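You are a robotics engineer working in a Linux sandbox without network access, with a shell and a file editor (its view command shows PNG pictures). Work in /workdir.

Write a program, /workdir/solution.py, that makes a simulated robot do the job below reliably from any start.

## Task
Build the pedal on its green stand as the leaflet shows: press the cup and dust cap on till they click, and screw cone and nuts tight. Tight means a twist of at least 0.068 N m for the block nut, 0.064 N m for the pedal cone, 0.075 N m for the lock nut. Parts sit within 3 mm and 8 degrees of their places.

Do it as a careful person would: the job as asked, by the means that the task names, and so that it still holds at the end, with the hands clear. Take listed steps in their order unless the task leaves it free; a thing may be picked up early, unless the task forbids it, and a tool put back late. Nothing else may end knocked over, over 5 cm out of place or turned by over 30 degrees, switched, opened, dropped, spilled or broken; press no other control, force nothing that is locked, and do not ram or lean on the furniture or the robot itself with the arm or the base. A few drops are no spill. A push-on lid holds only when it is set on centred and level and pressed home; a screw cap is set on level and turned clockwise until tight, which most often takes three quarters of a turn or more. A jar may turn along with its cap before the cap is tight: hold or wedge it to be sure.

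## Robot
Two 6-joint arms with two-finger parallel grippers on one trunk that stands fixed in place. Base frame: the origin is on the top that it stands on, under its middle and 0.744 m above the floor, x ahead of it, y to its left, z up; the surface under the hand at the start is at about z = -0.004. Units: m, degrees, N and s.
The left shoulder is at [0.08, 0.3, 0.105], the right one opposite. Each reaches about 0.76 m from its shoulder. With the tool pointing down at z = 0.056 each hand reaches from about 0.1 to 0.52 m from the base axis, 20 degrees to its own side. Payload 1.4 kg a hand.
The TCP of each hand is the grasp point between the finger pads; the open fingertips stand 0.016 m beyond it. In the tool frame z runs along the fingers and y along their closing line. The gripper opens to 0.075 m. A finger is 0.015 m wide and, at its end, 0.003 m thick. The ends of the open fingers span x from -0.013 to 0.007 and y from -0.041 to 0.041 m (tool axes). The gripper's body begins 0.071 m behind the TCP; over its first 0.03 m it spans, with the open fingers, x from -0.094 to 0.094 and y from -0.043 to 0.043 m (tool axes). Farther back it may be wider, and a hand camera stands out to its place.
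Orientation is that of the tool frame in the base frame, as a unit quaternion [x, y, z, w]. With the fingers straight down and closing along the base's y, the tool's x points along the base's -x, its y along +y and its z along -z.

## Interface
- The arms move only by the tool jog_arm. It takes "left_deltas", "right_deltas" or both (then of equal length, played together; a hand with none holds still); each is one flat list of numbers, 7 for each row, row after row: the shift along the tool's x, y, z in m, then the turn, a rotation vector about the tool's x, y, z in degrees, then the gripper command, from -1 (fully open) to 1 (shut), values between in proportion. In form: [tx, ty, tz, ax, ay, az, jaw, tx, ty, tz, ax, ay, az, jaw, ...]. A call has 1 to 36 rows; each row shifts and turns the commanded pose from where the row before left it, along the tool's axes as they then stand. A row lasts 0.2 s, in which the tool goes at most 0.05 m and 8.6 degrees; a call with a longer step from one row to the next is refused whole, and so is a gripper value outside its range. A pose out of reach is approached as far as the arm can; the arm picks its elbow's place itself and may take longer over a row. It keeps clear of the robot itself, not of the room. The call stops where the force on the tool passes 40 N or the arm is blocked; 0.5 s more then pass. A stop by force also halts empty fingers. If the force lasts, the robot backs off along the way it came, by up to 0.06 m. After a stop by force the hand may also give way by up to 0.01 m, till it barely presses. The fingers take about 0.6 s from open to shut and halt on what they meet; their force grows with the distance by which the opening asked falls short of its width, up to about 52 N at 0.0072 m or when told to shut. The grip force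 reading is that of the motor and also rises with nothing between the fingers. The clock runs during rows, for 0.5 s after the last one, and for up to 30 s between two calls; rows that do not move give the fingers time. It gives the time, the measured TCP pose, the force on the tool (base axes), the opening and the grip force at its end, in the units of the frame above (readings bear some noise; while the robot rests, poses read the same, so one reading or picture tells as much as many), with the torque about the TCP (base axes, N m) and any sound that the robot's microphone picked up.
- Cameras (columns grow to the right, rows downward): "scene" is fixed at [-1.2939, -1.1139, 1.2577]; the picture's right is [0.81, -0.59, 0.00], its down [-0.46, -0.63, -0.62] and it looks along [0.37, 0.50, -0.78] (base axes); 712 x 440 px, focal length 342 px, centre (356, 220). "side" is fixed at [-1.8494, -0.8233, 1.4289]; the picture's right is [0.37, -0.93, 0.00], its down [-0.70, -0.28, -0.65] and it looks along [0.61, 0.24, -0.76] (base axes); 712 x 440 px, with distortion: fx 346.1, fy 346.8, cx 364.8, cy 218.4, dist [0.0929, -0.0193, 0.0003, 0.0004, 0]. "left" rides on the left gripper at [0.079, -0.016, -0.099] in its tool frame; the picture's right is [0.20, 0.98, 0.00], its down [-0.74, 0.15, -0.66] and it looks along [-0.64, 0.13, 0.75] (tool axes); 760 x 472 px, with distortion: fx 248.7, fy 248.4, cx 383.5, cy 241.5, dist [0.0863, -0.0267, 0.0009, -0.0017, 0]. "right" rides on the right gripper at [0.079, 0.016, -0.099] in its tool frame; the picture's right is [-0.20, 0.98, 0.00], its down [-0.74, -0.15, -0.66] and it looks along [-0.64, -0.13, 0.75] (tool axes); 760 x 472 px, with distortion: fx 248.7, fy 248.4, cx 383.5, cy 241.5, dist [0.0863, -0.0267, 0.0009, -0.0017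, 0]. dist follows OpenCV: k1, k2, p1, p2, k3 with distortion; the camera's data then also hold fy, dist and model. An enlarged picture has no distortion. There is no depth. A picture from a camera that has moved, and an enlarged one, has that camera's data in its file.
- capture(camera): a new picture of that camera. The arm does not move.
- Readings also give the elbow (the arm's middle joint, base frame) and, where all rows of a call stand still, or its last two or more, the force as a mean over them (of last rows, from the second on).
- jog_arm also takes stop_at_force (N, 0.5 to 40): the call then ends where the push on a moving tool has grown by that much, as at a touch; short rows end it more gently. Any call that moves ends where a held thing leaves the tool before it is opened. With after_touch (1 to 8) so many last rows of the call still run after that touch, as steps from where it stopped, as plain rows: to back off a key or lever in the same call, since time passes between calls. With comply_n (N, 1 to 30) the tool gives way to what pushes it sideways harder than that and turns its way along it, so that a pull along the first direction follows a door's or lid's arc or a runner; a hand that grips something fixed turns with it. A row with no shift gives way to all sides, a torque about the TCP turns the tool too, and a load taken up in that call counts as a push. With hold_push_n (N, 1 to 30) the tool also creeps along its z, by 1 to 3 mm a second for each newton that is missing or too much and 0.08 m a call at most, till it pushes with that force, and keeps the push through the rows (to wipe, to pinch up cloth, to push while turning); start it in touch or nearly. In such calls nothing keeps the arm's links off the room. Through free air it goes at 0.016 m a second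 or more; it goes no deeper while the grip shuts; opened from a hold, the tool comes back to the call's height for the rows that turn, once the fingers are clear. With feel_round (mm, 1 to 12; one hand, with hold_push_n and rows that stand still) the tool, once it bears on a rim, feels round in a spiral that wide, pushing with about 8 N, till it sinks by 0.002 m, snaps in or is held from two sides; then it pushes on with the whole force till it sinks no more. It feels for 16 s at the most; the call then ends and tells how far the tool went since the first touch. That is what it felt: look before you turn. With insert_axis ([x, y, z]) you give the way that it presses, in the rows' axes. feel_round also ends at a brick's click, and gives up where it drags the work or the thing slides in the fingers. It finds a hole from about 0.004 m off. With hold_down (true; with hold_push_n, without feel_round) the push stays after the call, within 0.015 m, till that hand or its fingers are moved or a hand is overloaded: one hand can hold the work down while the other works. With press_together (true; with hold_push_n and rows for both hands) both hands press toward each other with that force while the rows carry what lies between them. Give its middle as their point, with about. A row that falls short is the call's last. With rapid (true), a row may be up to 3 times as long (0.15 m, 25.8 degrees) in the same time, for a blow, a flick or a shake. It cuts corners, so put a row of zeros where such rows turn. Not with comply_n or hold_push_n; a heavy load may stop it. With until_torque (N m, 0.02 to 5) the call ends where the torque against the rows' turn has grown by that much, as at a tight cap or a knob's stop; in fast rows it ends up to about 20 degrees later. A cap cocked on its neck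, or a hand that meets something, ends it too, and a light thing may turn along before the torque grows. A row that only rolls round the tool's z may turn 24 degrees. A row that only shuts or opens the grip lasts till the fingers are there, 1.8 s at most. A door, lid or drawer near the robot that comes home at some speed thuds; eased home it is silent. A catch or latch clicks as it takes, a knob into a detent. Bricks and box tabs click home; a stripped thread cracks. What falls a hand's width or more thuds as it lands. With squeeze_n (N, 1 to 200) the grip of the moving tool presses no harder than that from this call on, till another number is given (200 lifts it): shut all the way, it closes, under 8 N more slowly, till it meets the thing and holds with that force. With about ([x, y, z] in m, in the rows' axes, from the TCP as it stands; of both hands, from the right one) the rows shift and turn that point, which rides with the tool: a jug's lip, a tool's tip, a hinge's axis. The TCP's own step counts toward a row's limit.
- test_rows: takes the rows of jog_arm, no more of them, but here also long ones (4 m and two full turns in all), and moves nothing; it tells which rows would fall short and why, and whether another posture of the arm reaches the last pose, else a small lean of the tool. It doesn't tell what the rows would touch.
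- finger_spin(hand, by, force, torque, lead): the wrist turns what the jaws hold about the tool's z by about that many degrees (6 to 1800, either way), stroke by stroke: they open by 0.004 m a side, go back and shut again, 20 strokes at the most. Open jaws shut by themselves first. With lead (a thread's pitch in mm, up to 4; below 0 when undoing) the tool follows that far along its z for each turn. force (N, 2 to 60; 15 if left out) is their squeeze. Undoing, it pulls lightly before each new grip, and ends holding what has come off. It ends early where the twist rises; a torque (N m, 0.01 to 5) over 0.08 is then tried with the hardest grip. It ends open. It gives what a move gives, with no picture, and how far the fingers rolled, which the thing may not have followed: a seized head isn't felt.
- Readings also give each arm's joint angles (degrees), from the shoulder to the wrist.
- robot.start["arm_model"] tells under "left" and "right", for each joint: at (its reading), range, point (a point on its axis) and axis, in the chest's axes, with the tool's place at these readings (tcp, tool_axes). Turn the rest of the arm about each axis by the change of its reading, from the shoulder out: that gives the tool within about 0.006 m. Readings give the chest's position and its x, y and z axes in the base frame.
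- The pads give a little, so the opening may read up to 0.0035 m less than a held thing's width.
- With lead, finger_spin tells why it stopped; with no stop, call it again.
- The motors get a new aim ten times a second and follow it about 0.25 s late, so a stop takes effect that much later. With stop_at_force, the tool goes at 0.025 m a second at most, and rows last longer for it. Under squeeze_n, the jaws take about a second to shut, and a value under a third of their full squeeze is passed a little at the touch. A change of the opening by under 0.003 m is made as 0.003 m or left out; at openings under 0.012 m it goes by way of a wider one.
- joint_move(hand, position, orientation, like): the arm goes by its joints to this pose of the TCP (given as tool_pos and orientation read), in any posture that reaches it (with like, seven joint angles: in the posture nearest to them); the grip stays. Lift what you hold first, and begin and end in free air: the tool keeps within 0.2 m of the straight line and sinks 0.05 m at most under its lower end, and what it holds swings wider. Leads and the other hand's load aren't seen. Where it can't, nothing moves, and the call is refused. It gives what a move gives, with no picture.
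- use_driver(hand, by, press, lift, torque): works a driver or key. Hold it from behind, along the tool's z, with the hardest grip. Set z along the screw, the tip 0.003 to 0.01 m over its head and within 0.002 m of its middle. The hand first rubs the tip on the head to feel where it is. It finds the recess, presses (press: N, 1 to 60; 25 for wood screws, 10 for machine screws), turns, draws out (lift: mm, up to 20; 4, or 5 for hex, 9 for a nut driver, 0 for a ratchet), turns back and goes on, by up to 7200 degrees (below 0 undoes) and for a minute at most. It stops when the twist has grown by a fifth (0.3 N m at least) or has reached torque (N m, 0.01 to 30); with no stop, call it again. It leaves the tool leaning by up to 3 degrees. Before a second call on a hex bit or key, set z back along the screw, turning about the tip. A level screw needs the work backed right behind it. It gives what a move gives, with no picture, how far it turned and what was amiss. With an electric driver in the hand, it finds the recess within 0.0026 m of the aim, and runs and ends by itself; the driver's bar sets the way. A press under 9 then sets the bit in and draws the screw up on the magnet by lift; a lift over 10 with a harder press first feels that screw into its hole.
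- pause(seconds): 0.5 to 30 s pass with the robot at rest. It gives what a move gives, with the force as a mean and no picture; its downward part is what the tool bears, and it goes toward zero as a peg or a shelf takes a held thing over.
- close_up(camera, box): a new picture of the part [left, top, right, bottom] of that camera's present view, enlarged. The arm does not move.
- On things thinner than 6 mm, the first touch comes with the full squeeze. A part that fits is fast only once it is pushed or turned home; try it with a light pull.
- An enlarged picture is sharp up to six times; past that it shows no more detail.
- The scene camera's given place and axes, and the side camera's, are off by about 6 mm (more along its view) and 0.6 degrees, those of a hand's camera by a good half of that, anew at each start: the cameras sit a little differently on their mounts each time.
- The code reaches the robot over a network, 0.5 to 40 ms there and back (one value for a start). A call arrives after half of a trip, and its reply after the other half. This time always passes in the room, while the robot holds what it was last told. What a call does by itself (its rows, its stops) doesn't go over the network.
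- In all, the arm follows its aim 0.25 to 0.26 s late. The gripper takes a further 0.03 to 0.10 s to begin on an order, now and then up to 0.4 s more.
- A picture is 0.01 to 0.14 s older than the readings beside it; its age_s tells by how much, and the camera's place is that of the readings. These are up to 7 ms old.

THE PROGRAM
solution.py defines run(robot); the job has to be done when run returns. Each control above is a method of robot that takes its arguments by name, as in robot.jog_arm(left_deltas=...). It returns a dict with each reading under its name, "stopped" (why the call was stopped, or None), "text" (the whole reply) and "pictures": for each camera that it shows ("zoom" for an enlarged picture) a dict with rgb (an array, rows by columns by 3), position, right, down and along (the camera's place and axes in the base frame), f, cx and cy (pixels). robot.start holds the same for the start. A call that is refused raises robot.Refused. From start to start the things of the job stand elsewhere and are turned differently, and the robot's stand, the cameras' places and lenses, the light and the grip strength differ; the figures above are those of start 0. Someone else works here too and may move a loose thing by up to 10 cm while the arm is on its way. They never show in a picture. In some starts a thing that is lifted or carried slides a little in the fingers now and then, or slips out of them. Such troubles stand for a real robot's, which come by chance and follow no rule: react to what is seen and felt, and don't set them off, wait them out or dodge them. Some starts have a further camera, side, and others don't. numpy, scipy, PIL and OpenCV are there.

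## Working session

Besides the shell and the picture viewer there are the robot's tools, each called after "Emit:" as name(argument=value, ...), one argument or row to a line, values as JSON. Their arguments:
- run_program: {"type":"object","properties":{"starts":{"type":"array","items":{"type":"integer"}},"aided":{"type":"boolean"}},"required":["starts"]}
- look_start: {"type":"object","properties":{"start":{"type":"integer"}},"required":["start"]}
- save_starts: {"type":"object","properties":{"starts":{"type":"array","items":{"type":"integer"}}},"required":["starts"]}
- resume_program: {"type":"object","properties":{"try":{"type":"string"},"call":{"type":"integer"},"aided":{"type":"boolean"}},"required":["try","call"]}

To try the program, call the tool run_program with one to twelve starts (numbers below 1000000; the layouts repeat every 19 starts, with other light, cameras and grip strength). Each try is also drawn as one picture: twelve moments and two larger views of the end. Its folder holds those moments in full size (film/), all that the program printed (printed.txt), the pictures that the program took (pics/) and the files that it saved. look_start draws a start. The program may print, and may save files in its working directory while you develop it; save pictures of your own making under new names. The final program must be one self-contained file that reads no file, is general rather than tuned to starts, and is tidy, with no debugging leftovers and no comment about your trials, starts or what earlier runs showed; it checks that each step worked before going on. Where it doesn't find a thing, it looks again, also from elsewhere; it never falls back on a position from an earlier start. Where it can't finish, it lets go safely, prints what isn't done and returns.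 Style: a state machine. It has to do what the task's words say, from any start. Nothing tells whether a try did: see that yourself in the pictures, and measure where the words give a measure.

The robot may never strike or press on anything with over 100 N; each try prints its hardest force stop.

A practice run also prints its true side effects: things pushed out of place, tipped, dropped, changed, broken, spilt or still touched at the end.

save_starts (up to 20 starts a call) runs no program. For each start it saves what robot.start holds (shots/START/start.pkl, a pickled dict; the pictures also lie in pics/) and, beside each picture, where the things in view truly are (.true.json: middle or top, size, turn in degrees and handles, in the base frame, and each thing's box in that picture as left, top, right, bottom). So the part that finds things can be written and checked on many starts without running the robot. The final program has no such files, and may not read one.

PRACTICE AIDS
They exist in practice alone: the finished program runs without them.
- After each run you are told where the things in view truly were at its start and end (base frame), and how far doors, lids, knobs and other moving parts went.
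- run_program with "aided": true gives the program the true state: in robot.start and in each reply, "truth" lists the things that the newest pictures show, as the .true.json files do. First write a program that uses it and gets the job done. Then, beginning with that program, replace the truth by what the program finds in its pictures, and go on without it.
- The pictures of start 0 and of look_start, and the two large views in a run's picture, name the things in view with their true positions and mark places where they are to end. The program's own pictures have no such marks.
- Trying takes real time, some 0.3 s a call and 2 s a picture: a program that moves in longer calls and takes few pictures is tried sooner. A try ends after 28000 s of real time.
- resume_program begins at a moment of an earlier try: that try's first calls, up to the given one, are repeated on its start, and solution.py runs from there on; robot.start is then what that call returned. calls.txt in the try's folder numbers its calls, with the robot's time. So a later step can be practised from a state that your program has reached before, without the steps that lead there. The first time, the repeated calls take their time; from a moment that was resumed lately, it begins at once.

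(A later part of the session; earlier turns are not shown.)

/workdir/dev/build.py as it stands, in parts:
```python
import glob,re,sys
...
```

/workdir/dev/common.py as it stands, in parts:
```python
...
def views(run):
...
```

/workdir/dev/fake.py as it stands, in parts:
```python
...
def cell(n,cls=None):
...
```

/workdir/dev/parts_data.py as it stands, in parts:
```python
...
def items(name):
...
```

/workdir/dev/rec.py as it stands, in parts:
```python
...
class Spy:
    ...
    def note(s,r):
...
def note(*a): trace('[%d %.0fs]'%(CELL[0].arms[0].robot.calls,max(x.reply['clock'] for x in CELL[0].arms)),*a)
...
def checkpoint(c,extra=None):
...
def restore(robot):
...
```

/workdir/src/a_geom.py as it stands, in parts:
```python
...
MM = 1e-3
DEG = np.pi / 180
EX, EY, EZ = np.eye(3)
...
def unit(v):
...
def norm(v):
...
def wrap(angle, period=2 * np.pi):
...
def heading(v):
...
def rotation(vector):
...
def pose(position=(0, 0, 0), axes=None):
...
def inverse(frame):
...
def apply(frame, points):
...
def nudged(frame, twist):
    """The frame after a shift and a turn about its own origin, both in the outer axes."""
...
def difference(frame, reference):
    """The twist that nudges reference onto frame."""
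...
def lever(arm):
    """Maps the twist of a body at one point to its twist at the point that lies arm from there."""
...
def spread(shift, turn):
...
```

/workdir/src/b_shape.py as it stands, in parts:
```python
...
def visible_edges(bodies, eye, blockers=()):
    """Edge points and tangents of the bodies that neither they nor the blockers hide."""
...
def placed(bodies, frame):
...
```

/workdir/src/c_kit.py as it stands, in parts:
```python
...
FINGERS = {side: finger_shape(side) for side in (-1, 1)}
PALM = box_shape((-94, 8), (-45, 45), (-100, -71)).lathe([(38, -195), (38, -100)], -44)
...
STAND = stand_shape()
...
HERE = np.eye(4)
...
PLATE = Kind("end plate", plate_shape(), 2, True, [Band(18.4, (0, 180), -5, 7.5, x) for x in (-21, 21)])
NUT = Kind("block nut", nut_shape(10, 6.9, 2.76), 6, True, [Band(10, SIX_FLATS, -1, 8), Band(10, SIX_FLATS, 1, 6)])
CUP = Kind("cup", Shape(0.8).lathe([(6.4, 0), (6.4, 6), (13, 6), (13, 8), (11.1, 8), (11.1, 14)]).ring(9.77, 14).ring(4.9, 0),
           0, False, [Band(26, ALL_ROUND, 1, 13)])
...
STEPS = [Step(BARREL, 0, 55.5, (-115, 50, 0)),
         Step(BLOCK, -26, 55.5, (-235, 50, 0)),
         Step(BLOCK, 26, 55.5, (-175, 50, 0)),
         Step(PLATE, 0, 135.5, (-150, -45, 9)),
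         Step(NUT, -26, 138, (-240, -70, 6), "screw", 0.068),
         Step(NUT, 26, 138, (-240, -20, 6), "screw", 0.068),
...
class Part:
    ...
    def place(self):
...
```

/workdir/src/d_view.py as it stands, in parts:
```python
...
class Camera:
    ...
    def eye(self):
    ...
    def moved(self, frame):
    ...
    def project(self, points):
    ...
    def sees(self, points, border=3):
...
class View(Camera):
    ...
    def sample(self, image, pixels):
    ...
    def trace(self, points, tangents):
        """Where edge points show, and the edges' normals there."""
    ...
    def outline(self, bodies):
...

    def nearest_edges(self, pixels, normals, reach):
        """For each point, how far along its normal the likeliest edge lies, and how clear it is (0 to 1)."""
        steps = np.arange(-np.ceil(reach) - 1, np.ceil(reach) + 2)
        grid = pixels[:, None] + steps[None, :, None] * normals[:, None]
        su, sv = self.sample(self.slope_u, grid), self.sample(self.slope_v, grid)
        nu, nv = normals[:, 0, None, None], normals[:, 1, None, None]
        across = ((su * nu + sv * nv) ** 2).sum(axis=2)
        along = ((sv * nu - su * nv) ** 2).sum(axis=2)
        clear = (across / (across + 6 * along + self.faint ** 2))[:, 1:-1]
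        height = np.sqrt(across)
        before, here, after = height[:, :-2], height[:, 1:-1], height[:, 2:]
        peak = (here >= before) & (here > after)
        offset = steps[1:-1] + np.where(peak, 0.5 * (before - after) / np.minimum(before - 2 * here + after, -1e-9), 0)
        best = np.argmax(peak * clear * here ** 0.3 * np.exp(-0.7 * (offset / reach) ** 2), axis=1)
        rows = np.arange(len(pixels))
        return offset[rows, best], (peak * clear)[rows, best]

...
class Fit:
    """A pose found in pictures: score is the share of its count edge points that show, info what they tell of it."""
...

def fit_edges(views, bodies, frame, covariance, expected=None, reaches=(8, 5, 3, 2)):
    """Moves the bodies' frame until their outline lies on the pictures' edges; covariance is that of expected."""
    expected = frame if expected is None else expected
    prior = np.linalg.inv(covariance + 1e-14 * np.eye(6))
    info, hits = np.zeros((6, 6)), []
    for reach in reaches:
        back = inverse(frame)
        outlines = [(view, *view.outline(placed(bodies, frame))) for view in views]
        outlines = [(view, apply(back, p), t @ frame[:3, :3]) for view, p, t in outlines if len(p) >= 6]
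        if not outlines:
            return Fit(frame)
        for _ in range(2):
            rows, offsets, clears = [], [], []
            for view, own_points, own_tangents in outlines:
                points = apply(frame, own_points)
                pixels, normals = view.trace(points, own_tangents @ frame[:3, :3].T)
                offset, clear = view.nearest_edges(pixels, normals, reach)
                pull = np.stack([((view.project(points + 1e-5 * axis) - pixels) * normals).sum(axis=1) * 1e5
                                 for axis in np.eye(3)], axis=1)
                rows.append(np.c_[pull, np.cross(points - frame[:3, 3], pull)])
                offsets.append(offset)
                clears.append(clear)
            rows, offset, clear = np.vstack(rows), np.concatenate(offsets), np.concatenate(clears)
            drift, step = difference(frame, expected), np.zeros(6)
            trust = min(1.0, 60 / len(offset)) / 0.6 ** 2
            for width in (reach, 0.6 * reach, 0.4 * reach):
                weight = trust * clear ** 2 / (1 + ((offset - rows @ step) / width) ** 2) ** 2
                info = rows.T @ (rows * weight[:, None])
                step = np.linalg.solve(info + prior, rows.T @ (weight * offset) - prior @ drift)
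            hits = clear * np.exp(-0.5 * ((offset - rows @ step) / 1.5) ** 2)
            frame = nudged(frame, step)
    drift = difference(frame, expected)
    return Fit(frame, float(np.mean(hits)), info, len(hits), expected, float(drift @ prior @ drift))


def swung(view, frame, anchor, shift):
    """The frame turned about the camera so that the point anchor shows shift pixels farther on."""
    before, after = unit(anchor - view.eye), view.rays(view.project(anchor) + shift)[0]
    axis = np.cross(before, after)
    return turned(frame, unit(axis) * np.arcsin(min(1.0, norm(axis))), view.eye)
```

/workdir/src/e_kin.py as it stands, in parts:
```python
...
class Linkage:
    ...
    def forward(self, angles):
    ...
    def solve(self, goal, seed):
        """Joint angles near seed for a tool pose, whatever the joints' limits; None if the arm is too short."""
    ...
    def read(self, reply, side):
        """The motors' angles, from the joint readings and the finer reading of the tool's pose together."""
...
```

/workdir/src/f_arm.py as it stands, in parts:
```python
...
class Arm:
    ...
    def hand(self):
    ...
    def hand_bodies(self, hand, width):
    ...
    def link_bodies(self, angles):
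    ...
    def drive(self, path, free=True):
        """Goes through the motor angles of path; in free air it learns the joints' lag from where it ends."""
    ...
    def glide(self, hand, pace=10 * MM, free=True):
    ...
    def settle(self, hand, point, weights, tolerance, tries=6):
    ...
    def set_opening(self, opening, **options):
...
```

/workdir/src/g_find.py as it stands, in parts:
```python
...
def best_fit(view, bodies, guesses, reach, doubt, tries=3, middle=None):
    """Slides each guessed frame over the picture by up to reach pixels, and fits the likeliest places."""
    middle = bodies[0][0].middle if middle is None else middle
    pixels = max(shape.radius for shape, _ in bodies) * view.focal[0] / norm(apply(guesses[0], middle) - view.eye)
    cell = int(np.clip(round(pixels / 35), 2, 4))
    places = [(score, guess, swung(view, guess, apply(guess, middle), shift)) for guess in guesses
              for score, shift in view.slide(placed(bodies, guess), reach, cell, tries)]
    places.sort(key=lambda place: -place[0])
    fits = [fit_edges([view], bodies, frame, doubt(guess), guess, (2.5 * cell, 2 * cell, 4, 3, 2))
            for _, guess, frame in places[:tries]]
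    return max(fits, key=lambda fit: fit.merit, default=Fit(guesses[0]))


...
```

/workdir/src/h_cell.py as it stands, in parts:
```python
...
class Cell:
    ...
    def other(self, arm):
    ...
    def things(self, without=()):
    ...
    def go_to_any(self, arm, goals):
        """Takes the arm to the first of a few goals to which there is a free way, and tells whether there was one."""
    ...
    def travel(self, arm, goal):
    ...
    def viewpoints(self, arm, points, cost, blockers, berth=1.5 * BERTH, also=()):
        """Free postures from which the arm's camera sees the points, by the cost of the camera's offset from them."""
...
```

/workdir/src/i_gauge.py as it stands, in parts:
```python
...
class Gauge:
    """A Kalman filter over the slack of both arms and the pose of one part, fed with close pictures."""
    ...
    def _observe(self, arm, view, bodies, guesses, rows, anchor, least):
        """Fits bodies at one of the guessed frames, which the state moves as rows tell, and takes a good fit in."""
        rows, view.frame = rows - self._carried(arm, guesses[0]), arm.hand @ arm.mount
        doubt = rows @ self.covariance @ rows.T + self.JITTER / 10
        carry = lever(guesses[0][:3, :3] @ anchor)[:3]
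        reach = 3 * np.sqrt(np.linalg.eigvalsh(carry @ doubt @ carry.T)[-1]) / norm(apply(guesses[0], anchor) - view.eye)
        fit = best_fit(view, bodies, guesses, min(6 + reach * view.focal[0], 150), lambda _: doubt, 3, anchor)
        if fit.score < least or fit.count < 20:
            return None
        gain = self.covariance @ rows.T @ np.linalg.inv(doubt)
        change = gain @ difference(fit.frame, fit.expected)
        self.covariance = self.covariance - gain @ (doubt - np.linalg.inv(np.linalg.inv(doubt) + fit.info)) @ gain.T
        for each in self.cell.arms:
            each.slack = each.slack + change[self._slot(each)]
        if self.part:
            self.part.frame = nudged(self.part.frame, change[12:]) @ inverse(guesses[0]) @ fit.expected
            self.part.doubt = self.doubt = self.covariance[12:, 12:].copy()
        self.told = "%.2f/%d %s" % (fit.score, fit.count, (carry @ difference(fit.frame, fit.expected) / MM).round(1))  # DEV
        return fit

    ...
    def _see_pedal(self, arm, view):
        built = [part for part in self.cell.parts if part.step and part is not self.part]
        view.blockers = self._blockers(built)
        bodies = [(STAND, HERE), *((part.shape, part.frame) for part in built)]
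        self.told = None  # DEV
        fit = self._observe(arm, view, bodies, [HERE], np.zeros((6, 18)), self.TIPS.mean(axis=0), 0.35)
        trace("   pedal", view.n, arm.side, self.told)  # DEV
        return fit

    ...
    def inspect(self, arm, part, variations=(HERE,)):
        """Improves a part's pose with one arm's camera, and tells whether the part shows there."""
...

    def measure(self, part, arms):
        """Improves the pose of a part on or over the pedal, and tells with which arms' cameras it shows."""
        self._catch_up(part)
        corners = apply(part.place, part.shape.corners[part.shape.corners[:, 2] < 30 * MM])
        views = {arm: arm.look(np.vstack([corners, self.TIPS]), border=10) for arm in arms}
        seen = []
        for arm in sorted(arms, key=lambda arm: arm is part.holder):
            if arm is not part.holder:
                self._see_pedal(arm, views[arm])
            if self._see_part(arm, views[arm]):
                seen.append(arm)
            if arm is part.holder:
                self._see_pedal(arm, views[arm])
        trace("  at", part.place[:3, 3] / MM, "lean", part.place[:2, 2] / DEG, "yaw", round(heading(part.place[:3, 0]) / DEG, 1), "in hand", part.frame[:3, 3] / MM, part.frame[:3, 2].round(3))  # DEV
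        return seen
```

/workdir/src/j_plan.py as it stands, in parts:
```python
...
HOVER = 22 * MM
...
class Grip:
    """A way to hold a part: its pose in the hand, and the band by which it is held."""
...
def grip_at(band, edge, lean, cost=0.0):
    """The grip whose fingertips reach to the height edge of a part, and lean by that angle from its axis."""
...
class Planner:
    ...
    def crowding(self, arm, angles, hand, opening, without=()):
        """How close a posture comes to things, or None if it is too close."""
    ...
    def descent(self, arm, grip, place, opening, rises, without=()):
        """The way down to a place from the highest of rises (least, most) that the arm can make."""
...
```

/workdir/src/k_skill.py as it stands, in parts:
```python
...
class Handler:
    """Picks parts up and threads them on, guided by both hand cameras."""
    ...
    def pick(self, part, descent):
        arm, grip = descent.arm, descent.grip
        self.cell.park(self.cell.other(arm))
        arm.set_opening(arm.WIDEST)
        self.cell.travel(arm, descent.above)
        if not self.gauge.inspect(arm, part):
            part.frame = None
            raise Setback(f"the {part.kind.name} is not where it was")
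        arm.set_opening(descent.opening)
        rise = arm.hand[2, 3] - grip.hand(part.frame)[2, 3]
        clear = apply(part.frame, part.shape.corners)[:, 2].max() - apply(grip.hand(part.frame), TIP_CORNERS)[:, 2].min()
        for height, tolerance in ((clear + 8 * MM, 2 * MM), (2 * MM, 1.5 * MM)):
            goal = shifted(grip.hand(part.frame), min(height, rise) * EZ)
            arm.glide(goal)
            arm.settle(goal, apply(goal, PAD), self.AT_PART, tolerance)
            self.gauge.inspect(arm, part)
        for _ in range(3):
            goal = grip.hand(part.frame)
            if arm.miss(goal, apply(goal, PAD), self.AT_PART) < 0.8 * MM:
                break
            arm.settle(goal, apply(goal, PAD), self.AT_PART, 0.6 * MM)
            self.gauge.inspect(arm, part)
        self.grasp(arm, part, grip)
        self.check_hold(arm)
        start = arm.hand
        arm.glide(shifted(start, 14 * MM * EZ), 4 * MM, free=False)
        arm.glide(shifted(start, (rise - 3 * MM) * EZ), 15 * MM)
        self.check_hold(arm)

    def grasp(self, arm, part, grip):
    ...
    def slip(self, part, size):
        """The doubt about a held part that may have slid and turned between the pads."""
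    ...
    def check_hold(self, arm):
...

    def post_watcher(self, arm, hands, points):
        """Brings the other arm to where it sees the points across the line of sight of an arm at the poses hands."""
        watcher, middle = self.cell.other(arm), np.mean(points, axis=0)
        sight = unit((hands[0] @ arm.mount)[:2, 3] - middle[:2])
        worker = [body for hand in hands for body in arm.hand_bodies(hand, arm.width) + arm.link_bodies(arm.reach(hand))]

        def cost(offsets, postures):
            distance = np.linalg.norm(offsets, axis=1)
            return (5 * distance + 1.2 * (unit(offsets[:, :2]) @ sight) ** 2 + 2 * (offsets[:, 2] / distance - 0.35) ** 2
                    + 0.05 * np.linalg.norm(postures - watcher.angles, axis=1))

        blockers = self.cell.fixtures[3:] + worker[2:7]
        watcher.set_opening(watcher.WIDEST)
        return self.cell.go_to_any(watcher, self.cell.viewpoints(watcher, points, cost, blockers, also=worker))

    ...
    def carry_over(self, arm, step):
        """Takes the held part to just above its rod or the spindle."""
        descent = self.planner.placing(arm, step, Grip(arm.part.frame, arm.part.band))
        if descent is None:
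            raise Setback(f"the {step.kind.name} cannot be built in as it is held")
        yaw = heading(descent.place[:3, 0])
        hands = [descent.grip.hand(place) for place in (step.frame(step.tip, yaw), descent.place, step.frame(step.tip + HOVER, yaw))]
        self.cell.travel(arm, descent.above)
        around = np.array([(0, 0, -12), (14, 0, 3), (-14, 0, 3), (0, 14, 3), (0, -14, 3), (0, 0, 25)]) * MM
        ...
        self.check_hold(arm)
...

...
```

View /workdir/pics/m.png

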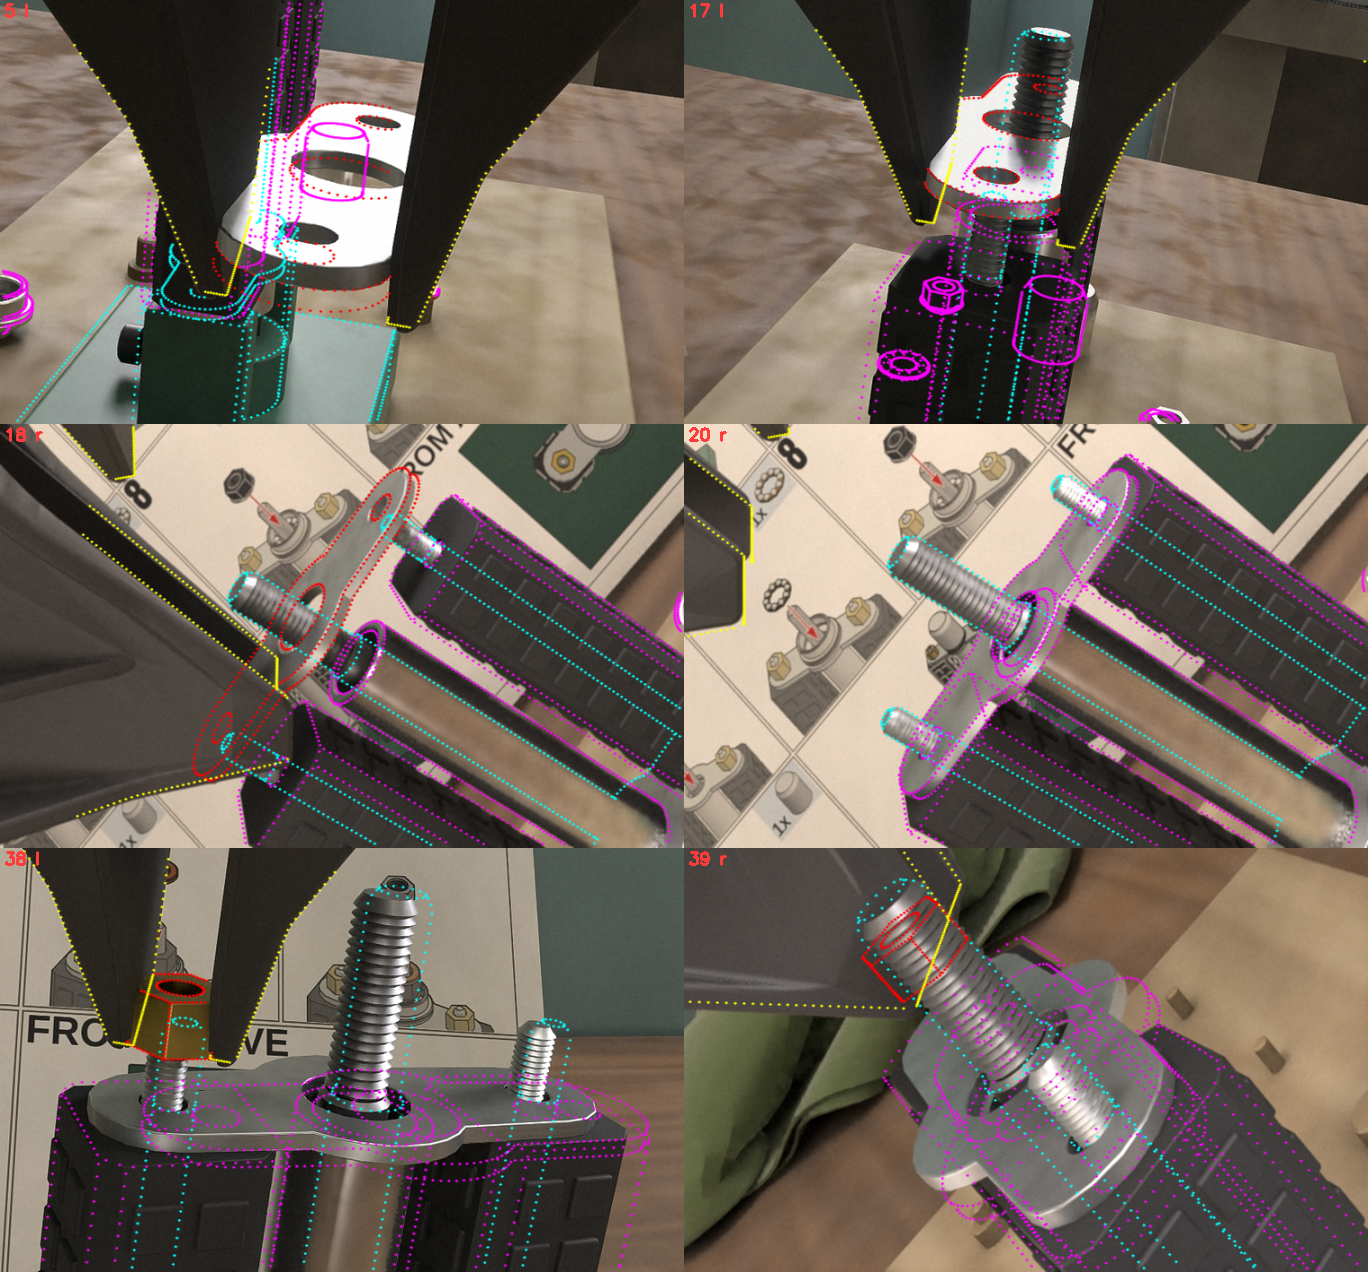

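```bash
cd /workdir && python3 - <<'E'
p='/workdir/src/d_view.py'; s=open(p).read()
s=s.replace('''    def nearest_edges(self, pixels, normals, reach):
        """For each point, how far along its normal the likeliest edge lies, and how clear it is (0 to 1)."""
        steps = np.arange(-np.ceil(reach) - 1, np.ceil(reach) + 2)
        grid = pixels[:, None] + steps[None, :, None] * normals[:, None]
        su, sv = self.sample(self.slope_u, grid), self.sample(self.slope_v, grid)
''','''    def nearest_edges(self, pixels, normals, reach, stride):
        """For each point, how far along its normal the likeliest edge lies, and how clear it is (0 to 1)."""
        steps = np.arange(-np.ceil(reach) - 1, np.ceil(reach) + 2)
        grid = pixels[:, None] + steps[None, :, None] * normals[:, None]
        aside = stride * normals[:, None, ::-1] * (1, -1)  # three samples along an edge even out a thread's teeth
        su, sv = (sum(self.sample(slope, grid + k * aside) for k in (-1, 0, 1)) / 3 for slope in (self.slope_u, self.slope_v))
''')
a=s.index('def fit_edges'); b=s.index('def swung')
s=s[:a]+'''def fit_edges(views, bodies, frame, covariance, expected=None, reaches=(8, 5, 3, 2)):
    """Moves the bodies' frame until their outline lies on the pictures' edges; covariance is that of expected."""
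    expected = frame if expected is None else expected
    prior = np.linalg.inv(covariance + 1e-14 * np.eye(6))
    info, hits = None, []
    for reach in reaches:
        back = inverse(frame)
        outlines = [(view, *view.outline(placed(bodies, frame))) for view in views]
        outlines = [(view, p, t) for view, p, t in outlines if len(p) >= 6]
        if not outlines:
            return Fit(frame)
        per_mm = np.mean([view.focal[0] * MM / norm(p.mean(axis=0) - view.eye) for view, p, _ in outlines])
        outlines = [(view, apply(back, p), t @ frame[:3, :3]) for view, p, t in outlines]
        noise = np.hypot(0.5, 0.09 * per_mm)
        reach = max(reach, 3 * noise)
        for _ in range(2):
            rows, offsets, clears = [], [], []
            for view, own_points, own_tangents in outlines:
                points = apply(frame, own_points)
                pixels, normals = view.trace(points, own_tangents @ frame[:3, :3].T)
                offset, clear = view.nearest_edges(pixels, normals, reach, 0.3 * per_mm)
                pull = np.stack([((view.project(points + 1e-5 * axis) - pixels) * normals).sum(axis=1) * 1e5
                                 for axis in np.eye(3)], axis=1)
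                rows.append(np.c_[pull, np.cross(points - frame[:3, 3], pull)])
                offsets.append(offset)
                clears.append(clear)
            rows, offset, clear = np.vstack(rows), np.concatenate(offsets), np.concatenate(clears)
            drift, step = difference(frame, expected), np.zeros(6)
            trust = min(0.5, 35 / len(offset)) / noise ** 2
            for width in (reach, 0.7 * reach, 0.5 * reach):
                weight = trust * clear ** 2 / (1 + ((offset - rows @ step) / width) ** 2) ** 2
                info = rows.T @ (rows * weight[:, None])
                step = np.linalg.solve(info + prior, rows.T @ (weight * offset) - prior @ drift)
            hits = clear * np.exp(-0.5 * ((offset - rows @ step) / (1 + noise)) ** 2)
            frame = nudged(frame, step)
    drift = difference(frame, expected)
    return Fit(frame, float(np.mean(hits)), info, len(hits), expected, float(drift @ prior @ drift))


'''+s[b:]
open(p,'w').write(s)
p='/workdir/src/g_find.py'; s=open(p).read()
s=s.replace('''    return max(fits, key=lambda fit: fit.merit, default=Fit(guesses[0]))''','''    best = max(fits, key=lambda fit: fit.merit, default=Fit(guesses[0]))
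    if best.score == 0:
        return best
    loosened = fit_edges([view], bodies, best.frame, doubt(best.expected), best.expected, (7 * cell, 4 * cell, 2 * cell, 4, 2))
    return max(best, loosened, key=lambda fit: fit.merit)''')
open(p,'w').write(s)
E
cat > dev/t5.py <<'E'
from common import *
KINDS={s.kind.name:s.kind for s in STEPS}
run=sys.argv[1]
for e in views(run):
    if e['n'] not in map(int,sys.argv[2:]): continue
    v=view(e); hands=[b for hand,w,m,_ in e['arms'] for b in [(s,hand@pose(EY*k*w/2)) for k,s in FINGERS.items()]+[(PALM,hand)]]
    P=[(KINDS[n],F,h) for n,F,h in e['parts'] if F is not None]
    plate=[(PLATE.shape,STEPS[3].frame()) for k,F,h in P if k is PLATE and not h and F[2,3]>.1]
    v.blockers=hands+[(k.shape,F) for k,F,h in P if not(plate and k is PLATE)]
    carry=lever(-e['hand'][:3,3]); d=carry@Gauge.SLACK@carry.T; t=time.time(); A=np.array([0,0,.145])
    f=best_fit(v,[(STAND,HERE)]+plate,[HERE],50,lambda _:d,3,A); out='%d %s pedal %.2f/%d %s'%(e['n'],e['side'][0],f.score,f.count,(apply(f.frame,A)-A)/MM)
    if f.info is not None: C=lever(A)@np.linalg.inv(np.linalg.inv(d)+f.info)@lever(A).T; out+=' sd %s'%(np.sqrt(np.diag(C))[:3]/MM)
    for k,F,h in P:
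        if h:
            v.blockers=hands+[(STAND,HERE)]+[(k2.shape,F2) for k2,F2,h2 in P if not h2]
            f=best_fit(v,[(k.shape,HERE)],[F],40,lambda _:spread(1.5*MM,2.5*DEG),3); out+=' part %.2f/%d %s'%(f.score,f.count,difference(f.frame,F)/np.repeat([MM,DEG],3))
    print(out,'%.1fs'%(time.time()-t))
E
cd dev; python3 t5.py 011_start18 4 5 7 8 13 14 17 18 19 20 30 31 38 39; python3 t5.py 010_start4 48 49 65 66 77 78 79 80
```

```text
4 l pedal 0.84/29 [ 0.31 -1.48 -0.23] sd [1.68 0.3  0.47] part 0.89/146 [-0.45 -0.29  1.88  2.75  1.77 -1.27] 0.4s
5 l pedal 0.61/223 [ 3.5   0.28 -1.59] sd [0.6  0.29 0.28] part 0.90/147 [-0.41 -0.19  1.23  0.27  2.12 -0.2 ] 0.4s
7 l pedal 0.68/136 [ 0.5  -0.82  0.45] sd [0.59 0.08 0.34] part 0.92/146 [ 0.16 -0.08  1.18 -0.19  1.9  -0.24] 0.4s
8 r pedal 0.61/165 [-0.28 -1.2  -0.21] sd [0.13 0.44 0.19] part 0.66/243 [-0.9  -0.67  0.74 -0.1   2.22  0.32] 0.3s
13 l pedal 0.66/105 [-0.3  -0.32  0.24] sd [1.   0.11 0.51] part 0.91/148 [-0.06 -0.    0.   -0.2   0.01  0.05] 0.4s
14 r pedal 0.58/145 [-0.14  0.32 -0.21] sd [0.13 0.44 0.2 ] part 0.71/229 [-0.66  1.05 -0.29  0.16 -0.    0.38] 0.4s
17 l pedal 0.56/55 [-0.45 -0.53  0.76] sd [0.7  0.11 0.14] part 0.85/116 [-0.42 -0.03  0.33  0.3  -0.45  0.12] 0.4s
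18 r pedal 0.55/100 [-0.14  0.19 -0.15] sd [0.12 0.45 0.18] part 0.65/209 [-0.86  1.01 -0.58  0.2  -0.76  0.02] 0.4s
19 l pedal 0.54/266 [-0.99  0.68 -1.97] sd [0.48 0.05 0.29] 0.3s
20 r pedal 0.70/380 [-0.22  0.23 -0.02] sd [0.13 0.43 0.2 ] 0.2s
30 l pedal 0.75/378 [ 0.25 -0.22  0.13] sd [0.18 0.3  0.22] part 0.85/115 [-0.01 -0.03  0.05 -0.34 -0.06 -0.31] 0.5s
31 r pedal 0.60/338 [ 0.57  0.03 -0.07] sd [0.43 0.05 0.2 ] part 0.59/43 [ 0.13  0.65 -0.24 -0.78  1.38  0.52] 0.4s
38 l pedal 0.71/356 [-1.06  1.08 -0.49] sd [0.2  0.34 0.16] part 0.83/116 [-0.08 -0.26  0.09 -0.17 -0.06 -0.1 ] 0.5s
39 r pedal 0.59/338 [ 0.37 -0.28 -0.05] sd [0.39 0.04 0.18] part 0.00/1 [0. 0. 0. 0. 0. 0.] 0.3s
48 l pedal 0.69/137 [ 0.    0.05 -0.24] sd [0.06 0.27 0.28] part 0.81/209 [-0.13  0.97 -0.55 -1.83 -0.57  0.01] 0.3s
49 r pedal 0.69/127 [ 0.17 -0.03  0.1 ] sd [1.04 0.13 0.46] part 0.69/160 [-0.72  0.29 -0.41  0.25 -1.73  1.12] 0.3s
65 l pedal 0.64/10 [-0.19  1.51 -0.  ] sd [1.55 0.31 1.51] part 0.66/293 [ 0.02 -0.08  0.31  0.06 -0.81 -0.37] 0.3s
66 r pedal 0.54/177 [-0.15  0.28 -0.03] sd [0.54 0.6  0.16] part 0.54/169 [ 0.34 -0.65  1.96  0.82  0.51  6.21] 0.4s
77 l pedal 0.51/16 [ 0.02 -0.06  0.02] sd [1.17 0.34 0.96] part 0.59/288 [ 0.26  0.03 -1.15 -0.52  4.3  -0.17] 0.3s
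78 r pedal 0.54/164 [-0.11  0.19 -0.  ] sd [0.51 0.57 0.15] part 0.66/134 [-0.89  0.91  6.52 -2.02 -1.93  3.61] 0.4s
79 l pedal 0.67/11 [ 0.2  -0.5   0.01] sd [1.5  0.39 1.51] part 0.58/288 [ 0.2  -0.02 -1.09 -0.5   4.16 -0.32] 0.4s
80 r pedal 0.53/149 [-0.03  0.16  0.02] sd [0.48 0.53 0.14] part 0.62/153 [-1.99 -0.07  5.15 -2.98 -2.05  3.2 ] 0.4s
```

```bash
cd /workdir && python3 - <<'E'
p='/workdir/src/i_gauge.py'; s=open(p).read()
s=s.replace("fit.count < 20","fit.count < 12")
s=s.replace("if part.step and part is not self.part]","if part.step and part.kind in (PLATE, CUP) and part is not self.part]")
open(p,'w').write(s)
p='/workdir/src/k_skill.py'; s=open(p).read()
a=s.index('    def post_watcher'); b=s.index('    def measure')
s=s[:a]+'''    def post_watcher(self, arm, places):
        """Brings the other arm to where it is clear of a part held at the places, and sees the first from aside."""
        watcher, middle = self.cell.other(arm), places[0][:3, 3]
        hands = [place @ inverse(arm.part.frame) for place in places]
        sight = unit((hands[0] @ arm.mount)[:2, 3] - middle[:2])
        worker = [body for hand in hands if arm.reach(hand) is not None
                  for body in arm.hand_bodies(hand, arm.width) + arm.link_bodies(arm.reach(hand))]

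        def cost(offsets, postures):
            distance = np.linalg.norm(offsets, axis=1)
            return (5 * distance + 2.5 * (np.abs(unit(offsets[:, :2]) @ sight) - 0.35) ** 2
                    + 2 * (offsets[:, 2] / distance - 0.35) ** 2 + 0.05 * np.linalg.norm(postures - watcher.angles, axis=1))

        def full_cost(angles):
            camera = watcher.camera(watcher.real.forward(angles), self.cell.things()[2:] + worker[:7])
            points = visible_edges([(arm.part.shape, places[0])], camera.eye)[0]
            shown = camera.sees(points[points[:, 2] < middle[2] + 30 * MM]).mean()
            return cost(camera.eye[None] - middle, angles[None])[0] - 1.6 * min(shown, 0.55)

        watcher.set_opening(watcher.WIDEST)
        points = middle + np.array([(0, 0, -16), (14, 0, 0), (-14, 0, 0), (0, 14, 0), (0, -14, 0), (0, 0, 20)]) * MM
        postures = self.cell.viewpoints(watcher, points, cost, self.cell.fixtures[3:] + worker[2:7], also=worker)
        return self.cell.go_to_any(watcher, sorted(itertools.islice(postures, 40), key=full_cost))

'''+s[b:]
a=s.index('        hands = [descent.grip.hand(place) for place'); b=s.index('        self.check_hold(arm)\n        self.measure(arm)')
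s=s[:a]+'''        self.cell.travel(arm, descent.above)
        self.post_watcher(arm, [step.frame(step.tip + 3 * MM, yaw), descent.place, step.frame(step.tip + HOVER, yaw)])
'''+s[b:]
open(p,'w').write(s)
E
cat > dev/exp8.py <<'E'
def rd(a):
    r=a.reply; s=a.side
    return 'w %.1f g %.0f F %s T %s lag %s %s'%(a.width/MM,r[s+'_grip_force'],r[s+'_wrist_force'],r[s+'_ft_torque'],((a.aim-a.angles)/DEG).round(1),{k:v for k,v in r.items() if 'sound' in k or 'heard' in k})
def run(robot):
    robot=Spy(robot)
    c,first=restore(robot); h=Handler(c); a=c.arms[0]; p=a.part; s=STEPS[4]
    [q for q in c.parts if q.kind is PLATE][0].frame=STEPS[3].frame()
    h.measure(a); yaw=heading(p.place[:3,0])
    g=Grip(p.frame,p.band); ok=[]
    for d in range(-120,121,10):
        hand=g.hand(s.frame(.141,yaw+d*DEG)); q=a.reach(hand)
        if q is not None and h.planner.crowding(a,q,hand,18*MM) is not None: ok.append(d)
    note('range',ok)
    h.post_watcher(a,[s.frame(.145,yaw+d*DEG) for d in [0]+ok[::2]]); h.measure(a)
    def turn(y0,y1,z,free):
        path=[]
        for y in np.linspace(y0,y1,int(abs(y1-y0)/(7.5*DEG))+2)[1:]: path.append(a.reach(g.hand(s.frame(z,y)),path[-1] if path else a.angles))
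        a.drive(path,free)
    a.glide(g.hand(s.frame(p.place[2,3]-5*MM,yaw)),3*MM,False); note('push',rd(a)); trace(list(a.reply)); h.measure(a)
    g=Grip(p.frame,p.band); span=120 if ok[-1]-ok[0]>=130 else 60
    lo=yaw+((ok[0]+ok[-1])/2-span/2)*DEG; hi=lo+span*DEG; y=yaw
    for k in range(14):
        z=p.place[2,3]
        turn(y,y-30*DEG,z-1.5*MM,False); note('mid',rd(a))
        turn(y-30*DEG,lo,z-1.5*MM,False); note('end',k,rd(a))
        p.doubt=p.doubt+h.slip(p,1); h.gauge.measure(p,[a]); z=p.place[2,3]
        p.frame=p.place; p.holder=a.part=None; a.drive([a.angles],False); a.set_opening(19*MM)
        turn(lo,hi,z,True); p.doubt=spread(.5*MM,np.array([1,1,6])*DEG); h.gauge.measure(p,c.arms)
        y=hi+wrap(heading(p.frame[:3,0])-hi,60*DEG); p.frame=s.frame(p.frame[2,3],y); goal=g.hand(p.frame); a.settle(goal,p.frame[:3,3],h.AT_PART,.8*MM)
        h.grasp(a,p,g)
    checkpoint(c,4)
E
python3 dev/build.py rec exp8 runs/011_start18/ck515.pkl
```

```text
(no output)
```

Emit:
resume_program(
  try="011_start18",
  call=515,
  aided=true,
)

```text
start 18: the program ran to its end; ended at 920 s after 219 calls; force stops 0; side effects: rp plate is still touched; rp nut is still touched; picture: runs/012_start18/film.png
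truly, at the start (base frame, m): chrome barrel middle [0.425, 0.106, 0.043], turned -98.0 degrees; tread block middle [0.272, 0.01, 0.043], turned 15.0 degrees; tread block middle [0.384, 0.322, 0.031], turned -137.0 degrees; end plate middle [0.336, 0.155, 0.013], turned -98.0 degrees; ball cage middle [0.383, -0.176, 0.013], turned -98.0 degrees; block nut middle [0.374, 0.24, 0.012], turned -98.0 degrees; block nut middle [0.325, 0.248, 0.012], turned -98.0 degrees; pedal cup middle [0.432, -0.06, 0.01], turned -96.0 degrees; pedal cone middle [0.375, -0.235, 0.013], turned -98.0 degrees; dust cap middle [0.331, -0.225, 0.016], turned 51.0 degrees; green work shorts middle [0.46, 0.507, 0.024], its own corners (two of the hem, then the upper outer ends) [[0.477, 0.55, -0.008], [0.347, 0.561, -0.008], [0.333, 0.457, -0.003], [0.476, 0.41, -0.007]], the middle of its top edge [0.382, 0.498, -0.008], 18% lying open; pedal stand middle [0.359, 0.0, 0.085], turned -98.0 degrees; rubber-block footpedal board middle [0.359, 0.0, 0.004], turned -98.0 degrees; leaflet middle [0.621, -0.013, 0.124], turned -108.0 degrees
truly, at the end (base frame, m): chrome barrel middle [0.359, -0.001, 0.099], turned -98.0 degrees; tread block middle [0.363, 0.025, 0.099], turned -8.0 degrees; tread block middle [0.356, -0.026, 0.099], turned 84.0 degrees; end plate middle [0.359, -0.001, 0.14], turned -98.0 degrees; ball cage middle [0.383, -0.176, 0.013], turned -98.0 degrees; copper washer middle [0.303, -0.103, 0.013], turned -98.0 degrees; block nut middle [0.363, 0.025, 0.146], turned 45.0 degrees; block nut middle [0.325, 0.247, 0.012], turned -98.0 degrees; pedal cup middle [0.432, -0.061, 0.01], turned -96.0 degrees; lock nut middle [0.294, -0.163, 0.012], turned -98.0 degrees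; dust cap middle [0.331, -0.226, 0.016], turned 51.0 degrees; pedal stand middle [0.359, 0.0, 0.085], turned -98.0 degrees; rubber-block footpedal board middle [0.359, 0.0, 0.004], turned -98.0 degrees; leaflet middle [0.621, -0.013, 0.124], turned -108.0 degrees
```

```bash
cd /workdir && grep -v '^   p' runs/012_start18/log.txt | sed 's/in hand.*//; s/  */ /g' | cut -c1-150 | head -62; grep -c None runs/012_start18/log.txt; grep '^  at' runs/012_start18/log.txt | tail -12 | sed 's/in hand.*//; s/  */ /g'
```

```text
 at [-25.86 -0.61 145.78] lean [-0.23 -0.02] yaw -29.9 
[517 630s] range [-80, -70, -60, -50, -40, -30, -20, -10, 0, 10, 20, 30, 40, 50, 60]
 at [-25.89 -0.72 145.84] lean [-0.24 0.07] yaw -29.8 
[522 640s] push w 9.2 g 34 F [0.9, -2.5, 8.0] T [0.2, 0.13, 0.06] lag [ 0.2 0.6 2. -2. 0.8 -0.7] {}
['stopped', 'text', 'clock', 'left_tool_pos', 'left_orientation', 'left_wrist_force', 'left_ft_torque', 'left_gripper_width', 'left_grip_force', 'left
 at [-26.41 -0.58 143.41] lean [0.61 0.89] yaw -30.0 
[525 642s] mid w 9.2 g 34 F [-8.0, 3.6, -5.7] T [-0.02, -0.06, 0.14] lag [-0.2 0.9 -0.5 0.1 -0.7 -1.2] {}
[526 644s] end 0 w 9.2 g 33 F [-9.3, 2.6, -5.0] T [0.12, -0.04, 0.09] lag [-0.3 0.4 0.2 -0.4 -0.9 -1.4] {}
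 at [-26.41 0.64 142.75] lean [0.25 0.33] yaw -98.7 
 at [-26.37 0.26 142.84] lean [0.38 0.63] yaw -95.9 
 grasp left [-0.07 0.09 0.62 -2.77 -1.26 0.44] width 0.0096 0.01 27.1
[540 660s] mid w 9.2 g 27 F [3.4, -6.6, 4.8] T [0.07, 0.08, 0.09] lag [-0.1 -1.1 1.2 -1.1 -1. -0.7] {}
[541 664s] end 1 w 9.2 g 26 F [-8.8, 3.3, -0.4] T [0.09, -0.11, 0.11] lag [-0.1 0.8 -0.4 0.4 -1.2 -1.6] {}
 at [-27.08 0.65 142.81] lean [ 0.08 -0.19] yaw -95.1 
 at [-26.31 0.17 142.57] lean [0.7 0.19] yaw -95.7 
 grasp left [ 1.05 -1.06 -0.37 -2.41 -1.34 0.96] width 0.0096 0.01 25.9
[555 680s] mid w 9.2 g 25 F [3.0, -6.7, 3.4] T [0.05, 0.01, 0.1] lag [-0. -1.2 1.2 -1.3 -0.8 -1.1] {}
[556 683s] end 2 w 9.2 g 25 F [-8.2, 3.4, -0.9] T [0.11, 0.01, 0.11] lag [-0.1 1.2 -0.9 0.8 -1.3 -1.8] {}
 at [-27.72 0.61 142.75] lean [ 0.09 -0.24] yaw -95.8 
 at [-26.36 -0.08 142.43] lean [0.96 0.09] yaw -95.4 
 grasp left [-0.02 0.13 0.81 -2.59 -1.09 0.4 ] width 0.0092 0.01 26.4
[570 700s] mid w 9.2 g 25 F [3.0, -5.9, 4.9] T [0.02, 0.07, 0.02] lag [-0. -1.1 1.3 -1.4 -0.6 -1.2] {}
[571 703s] end 3 w 9.2 g 26 F [-8.5, 3.6, 0.4] T [0.1, -0.01, 0.07] lag [-0.2 1. -0.3 0.2 -1.5 -1.7] {}
 at [-27.55 0.68 142.45] lean [0.29 0.01] yaw -95.9 
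 at [-26.11 -0.11 142.17] lean [0.59 0.59] yaw -95.7 
 grasp left [-0.21 -0.08 0.16 -2.35 -1.47 1.08] width 0.0092 0.01 24.0
[585 720s] mid w 9.2 g 24 F [2.9, -6.7, 4.4] T [0.07, 0.05, 0.09] lag [ 0. -1. 1.2 -1.4 -0.5 -1.4] {}
[586 723s] end 4 w 9.2 g 24 F [-9.0, 3.9, 0.5] T [0.14, -0.01, 0.1] lag [ 0.1 1.4 -1.1 0.9 -1. -1.6] {}
 at [-28.42 0.74 142.44] lean [0.09 0.22] yaw -95.6 
 at [-26.8 1.26 141.33] lean [ 1.08 -0.08] yaw -95.7 
 grasp left [ 0.74 0.02 0.67 -1.9 -0.89 1.79] width 0.0092 0.01 25.1
[600 739s] mid w 9.2 g 25 F [3.0, -6.1, 4.6] T [0.04, 0.03, 0.11] lag [-0. -1.2 1.5 -1.6 -0.9 -1. ] {}
[601 743s] end 5 w 9.2 g 25 F [-8.9, 3.6, -0.5] T [0.13, -0.02, 0.1] lag [ 0.1 1.3 -0.7 0.6 -1. -1.7] {}
 at [-27.69 0.62 141.96] lean [ 0.03 -0.17] yaw -96.3 
 at [-26.14 -0.1 141.52] lean [0.9 0.04] yaw -95.4 
 grasp left [ 0.58 -0.04 0.99 -2.55 -0.97 0.05] width 0.0092 0.01 25.5
[615 759s] mid w 9.2 g 26 F [3.4, -6.1, 4.5] T [0.05, 0.03, 0.09] lag [-0. -1.1 1.4 -1.6 -0.5 -1.1] {}
[616 762s] end 6 w 9.2 g 26 F [-8.7, 3.9, 0.4] T [0.06, -0.01, 0.13] lag [-0.2 0.9 0. -0.1 -1.5 -1.8] {}
 at [-28.26 0.73 141.89] lean [0.4 0.08] yaw -95.4 
 at [-26.11 -0.11 141.27] lean [0.89 0.15] yaw -94.4 
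 grasp left [ 0.87 -0.34 -0.37 -2.32 -1.25 1.89] width 0.0096 0.01 24.8
[630 779s] mid w 9.2 g 24 F [3.7, -6.1, 3.9] T [0.0, 0.06, 0.11] lag [-0. -1.5 1.8 -2.1 -0.8 -1.2] {}
[631 782s] end 7 w 9.2 g 24 F [-8.2, 2.9, 0.3] T [0.12, -0.03, 0.11] lag [-0. 0.8 0. -0.1 -1.4 -1.7] {}
 at [-29.28 0.45 141.92] lean [0.18 0.11] yaw -95.4 
 at [-26.92 1.25 140.5 ] lean [ 1.39 -0.11] yaw -94.2 
 grasp left [ 0.71 -0.32 1.08 -2.59 -1.87 0.19] width 0.0092 0.01 26.5
[645 798s] mid w 9.2 g 26 F [3.3, -5.3, 3.1] T [0.01, 0.05, 0.13] lag [-0. -0.9 1.3 -1.5 -0.6 -1.2] {}
[646 802s] end 8 w 9.2 g 26 F [-8.3, 3.8, 0.5] T [0.13, -0.03, 0.12] lag [-0.1 0.9 0.1 -0. -1.5 -2. ] {}
 at [-29.28 0.23 141.61] lean [-0.18 -0.14] yaw -95.3 
 at [-26.22 -0.07 140.66] lean [1.17 0.05] yaw -94.7 
 grasp left [ 0.47 -0.13 0.7 -2.39 -1.07 -0.19] width 0.0092 0.01 32.6
[660 818s] mid w 9.2 g 33 F [3.5, -5.7, 5.3] T [0.02, 0.03, 0.11] lag [-0.2 -1.5 1.9 -1.9 -1.2 -1.3] {}
[661 822s] end 9 w 9.2 g 32 F [-8.1, 4.5, -1.1] T [0.12, -0.02, 0.09] lag [-0.2 0.8 0.1 0.1 -1.3 -2.1] {}
 at [-28.1 0.38 141.02] lean [ 0.13 -0.26] yaw -95.5 
 at [-26.37 0.26 140.36] lean [ 0.8 -0.1] yaw -95.8 
 grasp left [-0.41 0.02 0.77 -1.98 -2.42 0.42] width 0.0092 0.01 31.5
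[675 838s] mid w 9.2 g 31 F [3.7, -6.2, 4.6] T [0.05, 0.05, 0.13] lag [-0.1 -1.1 1.4 -1.7 -0.8 -1.2] {}
[676 841s] end 10 w 9.2 g 31 F [-8.6, 3.7, 0.4] T [0.07, -0.06, 0.11] lag [ 0. 1.1 -0.4 0.2 -1.3 -1.8] {}
 at [-28.13 -0.71 140.62] lean [-0.12 0.37] yaw -94.1 
 at [-26.63 -0.22 139.99] lean [0.96 0.51] yaw -94.5 
 grasp left [ 0.72 -0.61 0.2 -2.18 -1.63 0.7 ] width 0.0092 0.01 31.8
[690 858s] mid w 9.2 g 32 F [3.2, -5.9, 3.6] T [0.05, 0.01, 0.11] lag [-0.2 -1.3 1.6 -1.7 -1.3 -1.4] {}
5
 at [-29.28 0.23 141.61] lean [-0.18 -0.14] yaw -95.3 
 at [-26.22 -0.07 140.66] lean [1.17 0.05] yaw -94.7 
 at [-28.1 0.38 141.02] lean [ 0.13 -0.26] yaw -95.5 
 at [-26.37 0.26 140.36] lean [ 0.8 -0.1] yaw -95.8 
 at [-28.13 -0.71 140.62] lean [-0.12 0.37] yaw -94.1 
 at [-26.63 -0.22 139.99] lean [0.96 0.51] yaw -94.5 
 at [-28.11 -0.74 140.5 ] lean [ 0.07 -0.51] yaw -95.3 
 at [-26.89 0.15 139.65] lean [1.07 0.15] yaw -95.2 
 at [-28.92 -0.74 140.69] lean [0.3 0.13] yaw -95.0 
 at [-27.07 -0.2 139.6 ] lean [1.64 0.09] yaw -94.3 
 at [-28.13 -0.66 139.88] lean [-0.55 -0.44] yaw -96.0 
 at [-26.76 -0.17 139.21] lean [0.8 0.29] yaw -97.4 
```

```bash
cd /workdir
grep "^\['stopped" runs/012_start18/log.txt | cut -c150-; ls runs/012_start18/*.pkl; cat > dev/exp9.py <<'E'
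def rd(a):
    r=a.reply; s=a.side
    return 'w %.1f g %.0f Tz %s lag %s %s'%(a.width/MM,r[s+'_grip_force'],r[s+'_ft_torque'][2],((a.aim-a.angles)/DEG).round(1)[3:],[l for l in r['text'].split('\n') if any(w in l for w in('sound','heard','click','crack','micro'))])
def run(robot):
    robot=Spy(robot)
    c,first=restore(robot); h=Handler(c); a=c.arms[0]; p=a.part; s=STEPS[4]
    g=grip_at(NUT.bands[1],1.3*MM,35*DEG).moved(pose(axes=rotation(-EZ*30*DEG)))
    hi=heading((a.hand@g.frame)[:3,0]); lo=hi-120*DEG
    def turn(y0,y1,z,free):
        path=[]
        for y in np.linspace(y0,y1,int(abs(y1-y0)/(7.5*DEG))+2)[1:]: path.append(a.reach(g.hand(s.frame(z,y)),path[-1] if path else a.angles))
        a.drive(path,free)
    p.frame=s.frame(.1392,heading(p.place[:3,0])); p.holder=a.part=None; a.set_opening(19*MM); trace(a.reply['text'][:300])
    for k in range(8):
        p.doubt=spread(np.array([.05,.05,.5])*MM,np.array([.2,.2,12])*DEG); h.gauge.inspect(a,p,[pose(axes=rotation(EZ*t*DEG)) for t in (0,10,20,30,-10,-20)]); h.gauge.measure(p,c.arms)
        y=hi-15*DEG+wrap(heading(p.frame[:3,0])-hi+15*DEG,60*DEG); z=max(p.frame[2,3],.138); p.frame=s.frame(z,y); goal=g.hand(p.frame)
        if abs(y-hi)>10*DEG: turn(hi,y,z,True)
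        a.settle(goal,p.frame[:3,3],h.AT_PART,.7*MM)
        a.set_opening(0,squeeze_n=7); note('shut',rd(a))
        ys=np.linspace(y,lo,3 if k<2 else 9)
        for y0,y1 in zip(ys,ys[1:]): turn(y0,y1,z-.3*MM,False); note('%.0f'%(y1/DEG),rd(a))
        a.drive([a.angles],False); a.set_opening(19*MM); turn(lo,hi,z+1*MM,True); p.frame=s.frame(z-.2*MM,lo); checkpoint(c,4)
E
python3 dev/build.py rec exp9 runs/012_start18/ck734.pkl
```

```text
t_joint angles', 'left_elbow', 'right_tool_pos', 'right_orientation', 'right_wrist_force', 'right_ft_torque', 'right_gripper_width', 'right_grip_force', 'right_joint angles', 'right_elbow', "left joints allow a turn about the tool's z of", 'chest position', 'chest axes', 'truth', 'pictures']
runs/012_start18/ck734.pkl
runs/012_start18/views.pkl
```

Emit:
resume_program(
  try="012_start18",
  call=734,
  aided=true,
)

```text
start 18: the program ran to its end; ended at 1113 s after 158 calls; force stops 0; side effects: none; picture: runs/013_start18/film.png
truly, at the start (base frame, m): chrome barrel middle [0.425, 0.106, 0.043], turned -98.0 degrees; tread block middle [0.272, 0.01, 0.043], turned 15.0 degrees; tread block middle [0.384, 0.322, 0.031], turned -137.0 degrees; end plate middle [0.336, 0.155, 0.013], turned -98.0 degrees; ball cage middle [0.383, -0.176, 0.013], turned -98.0 degrees; block nut middle [0.374, 0.24, 0.012], turned -98.0 degrees; block nut middle [0.325, 0.248, 0.012], turned -98.0 degrees; pedal cup middle [0.432, -0.06, 0.01], turned -96.0 degrees; pedal cone middle [0.375, -0.235, 0.013], turned -98.0 degrees; dust cap middle [0.331, -0.225, 0.016], turned 51.0 degrees; green work shorts middle [0.46, 0.507, 0.024], its own corners (two of the hem, then the upper outer ends) [[0.477, 0.55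, -0.008], [0.347, 0.561, -0.008], [0.333, 0.457, -0.003], [0.476, 0.41, -0.007]], the middle of its top edge [0.382, 0.498, -0.008], 18% lying open; pedal stand middle [0.359, 0.0, 0.085], turned -98.0 degrees; rubber-block footpedal board middle [0.359, 0.0, 0.004], turned -98.0 degrees; leaflet middle [0.621, -0.013, 0.124], turned -108.0 degrees
truly, at the end (base frame, m): chrome barrel middle [0.359, -0.001, 0.099], turned -98.0 degrees; tread block middle [0.362, 0.025, 0.099], turned -7.0 degrees; tread block middle [0.356, -0.026, 0.099], turned 84.0 degrees; end plate middle [0.358, 0.0, 0.14], turned -99.0 degrees; ball cage middle [0.384, -0.176, 0.013], turned -98.0 degrees; copper washer middle [0.303, -0.103, 0.013], turned -98.0 degrees; block nut middle [0.363, 0.025, 0.145], turned 92.0 degrees; block nut middle [0.325, 0.247, 0.012], turned -98.0 degrees; pedal cup middle [0.432, -0.061, 0.01], turned -96.0 degrees; pedal cone middle [0.375, -0.235, 0.013], turned -98.0 degrees; lock nut middle [0.294, -0.163, 0.012], turned -98.0 degrees; dust cap middle [0.331, -0.226, 0.016], turned 51.0 degrees; pedal stand middle [0.359, 0.0, 0.085], turned -99.0 degrees; rubber-block footpedal board middle [0.359, 0.0, 0.004], turned -98.0 degrees; leaflet middle [0.621, -0.013, 0.124], turned -108.0 degrees
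```

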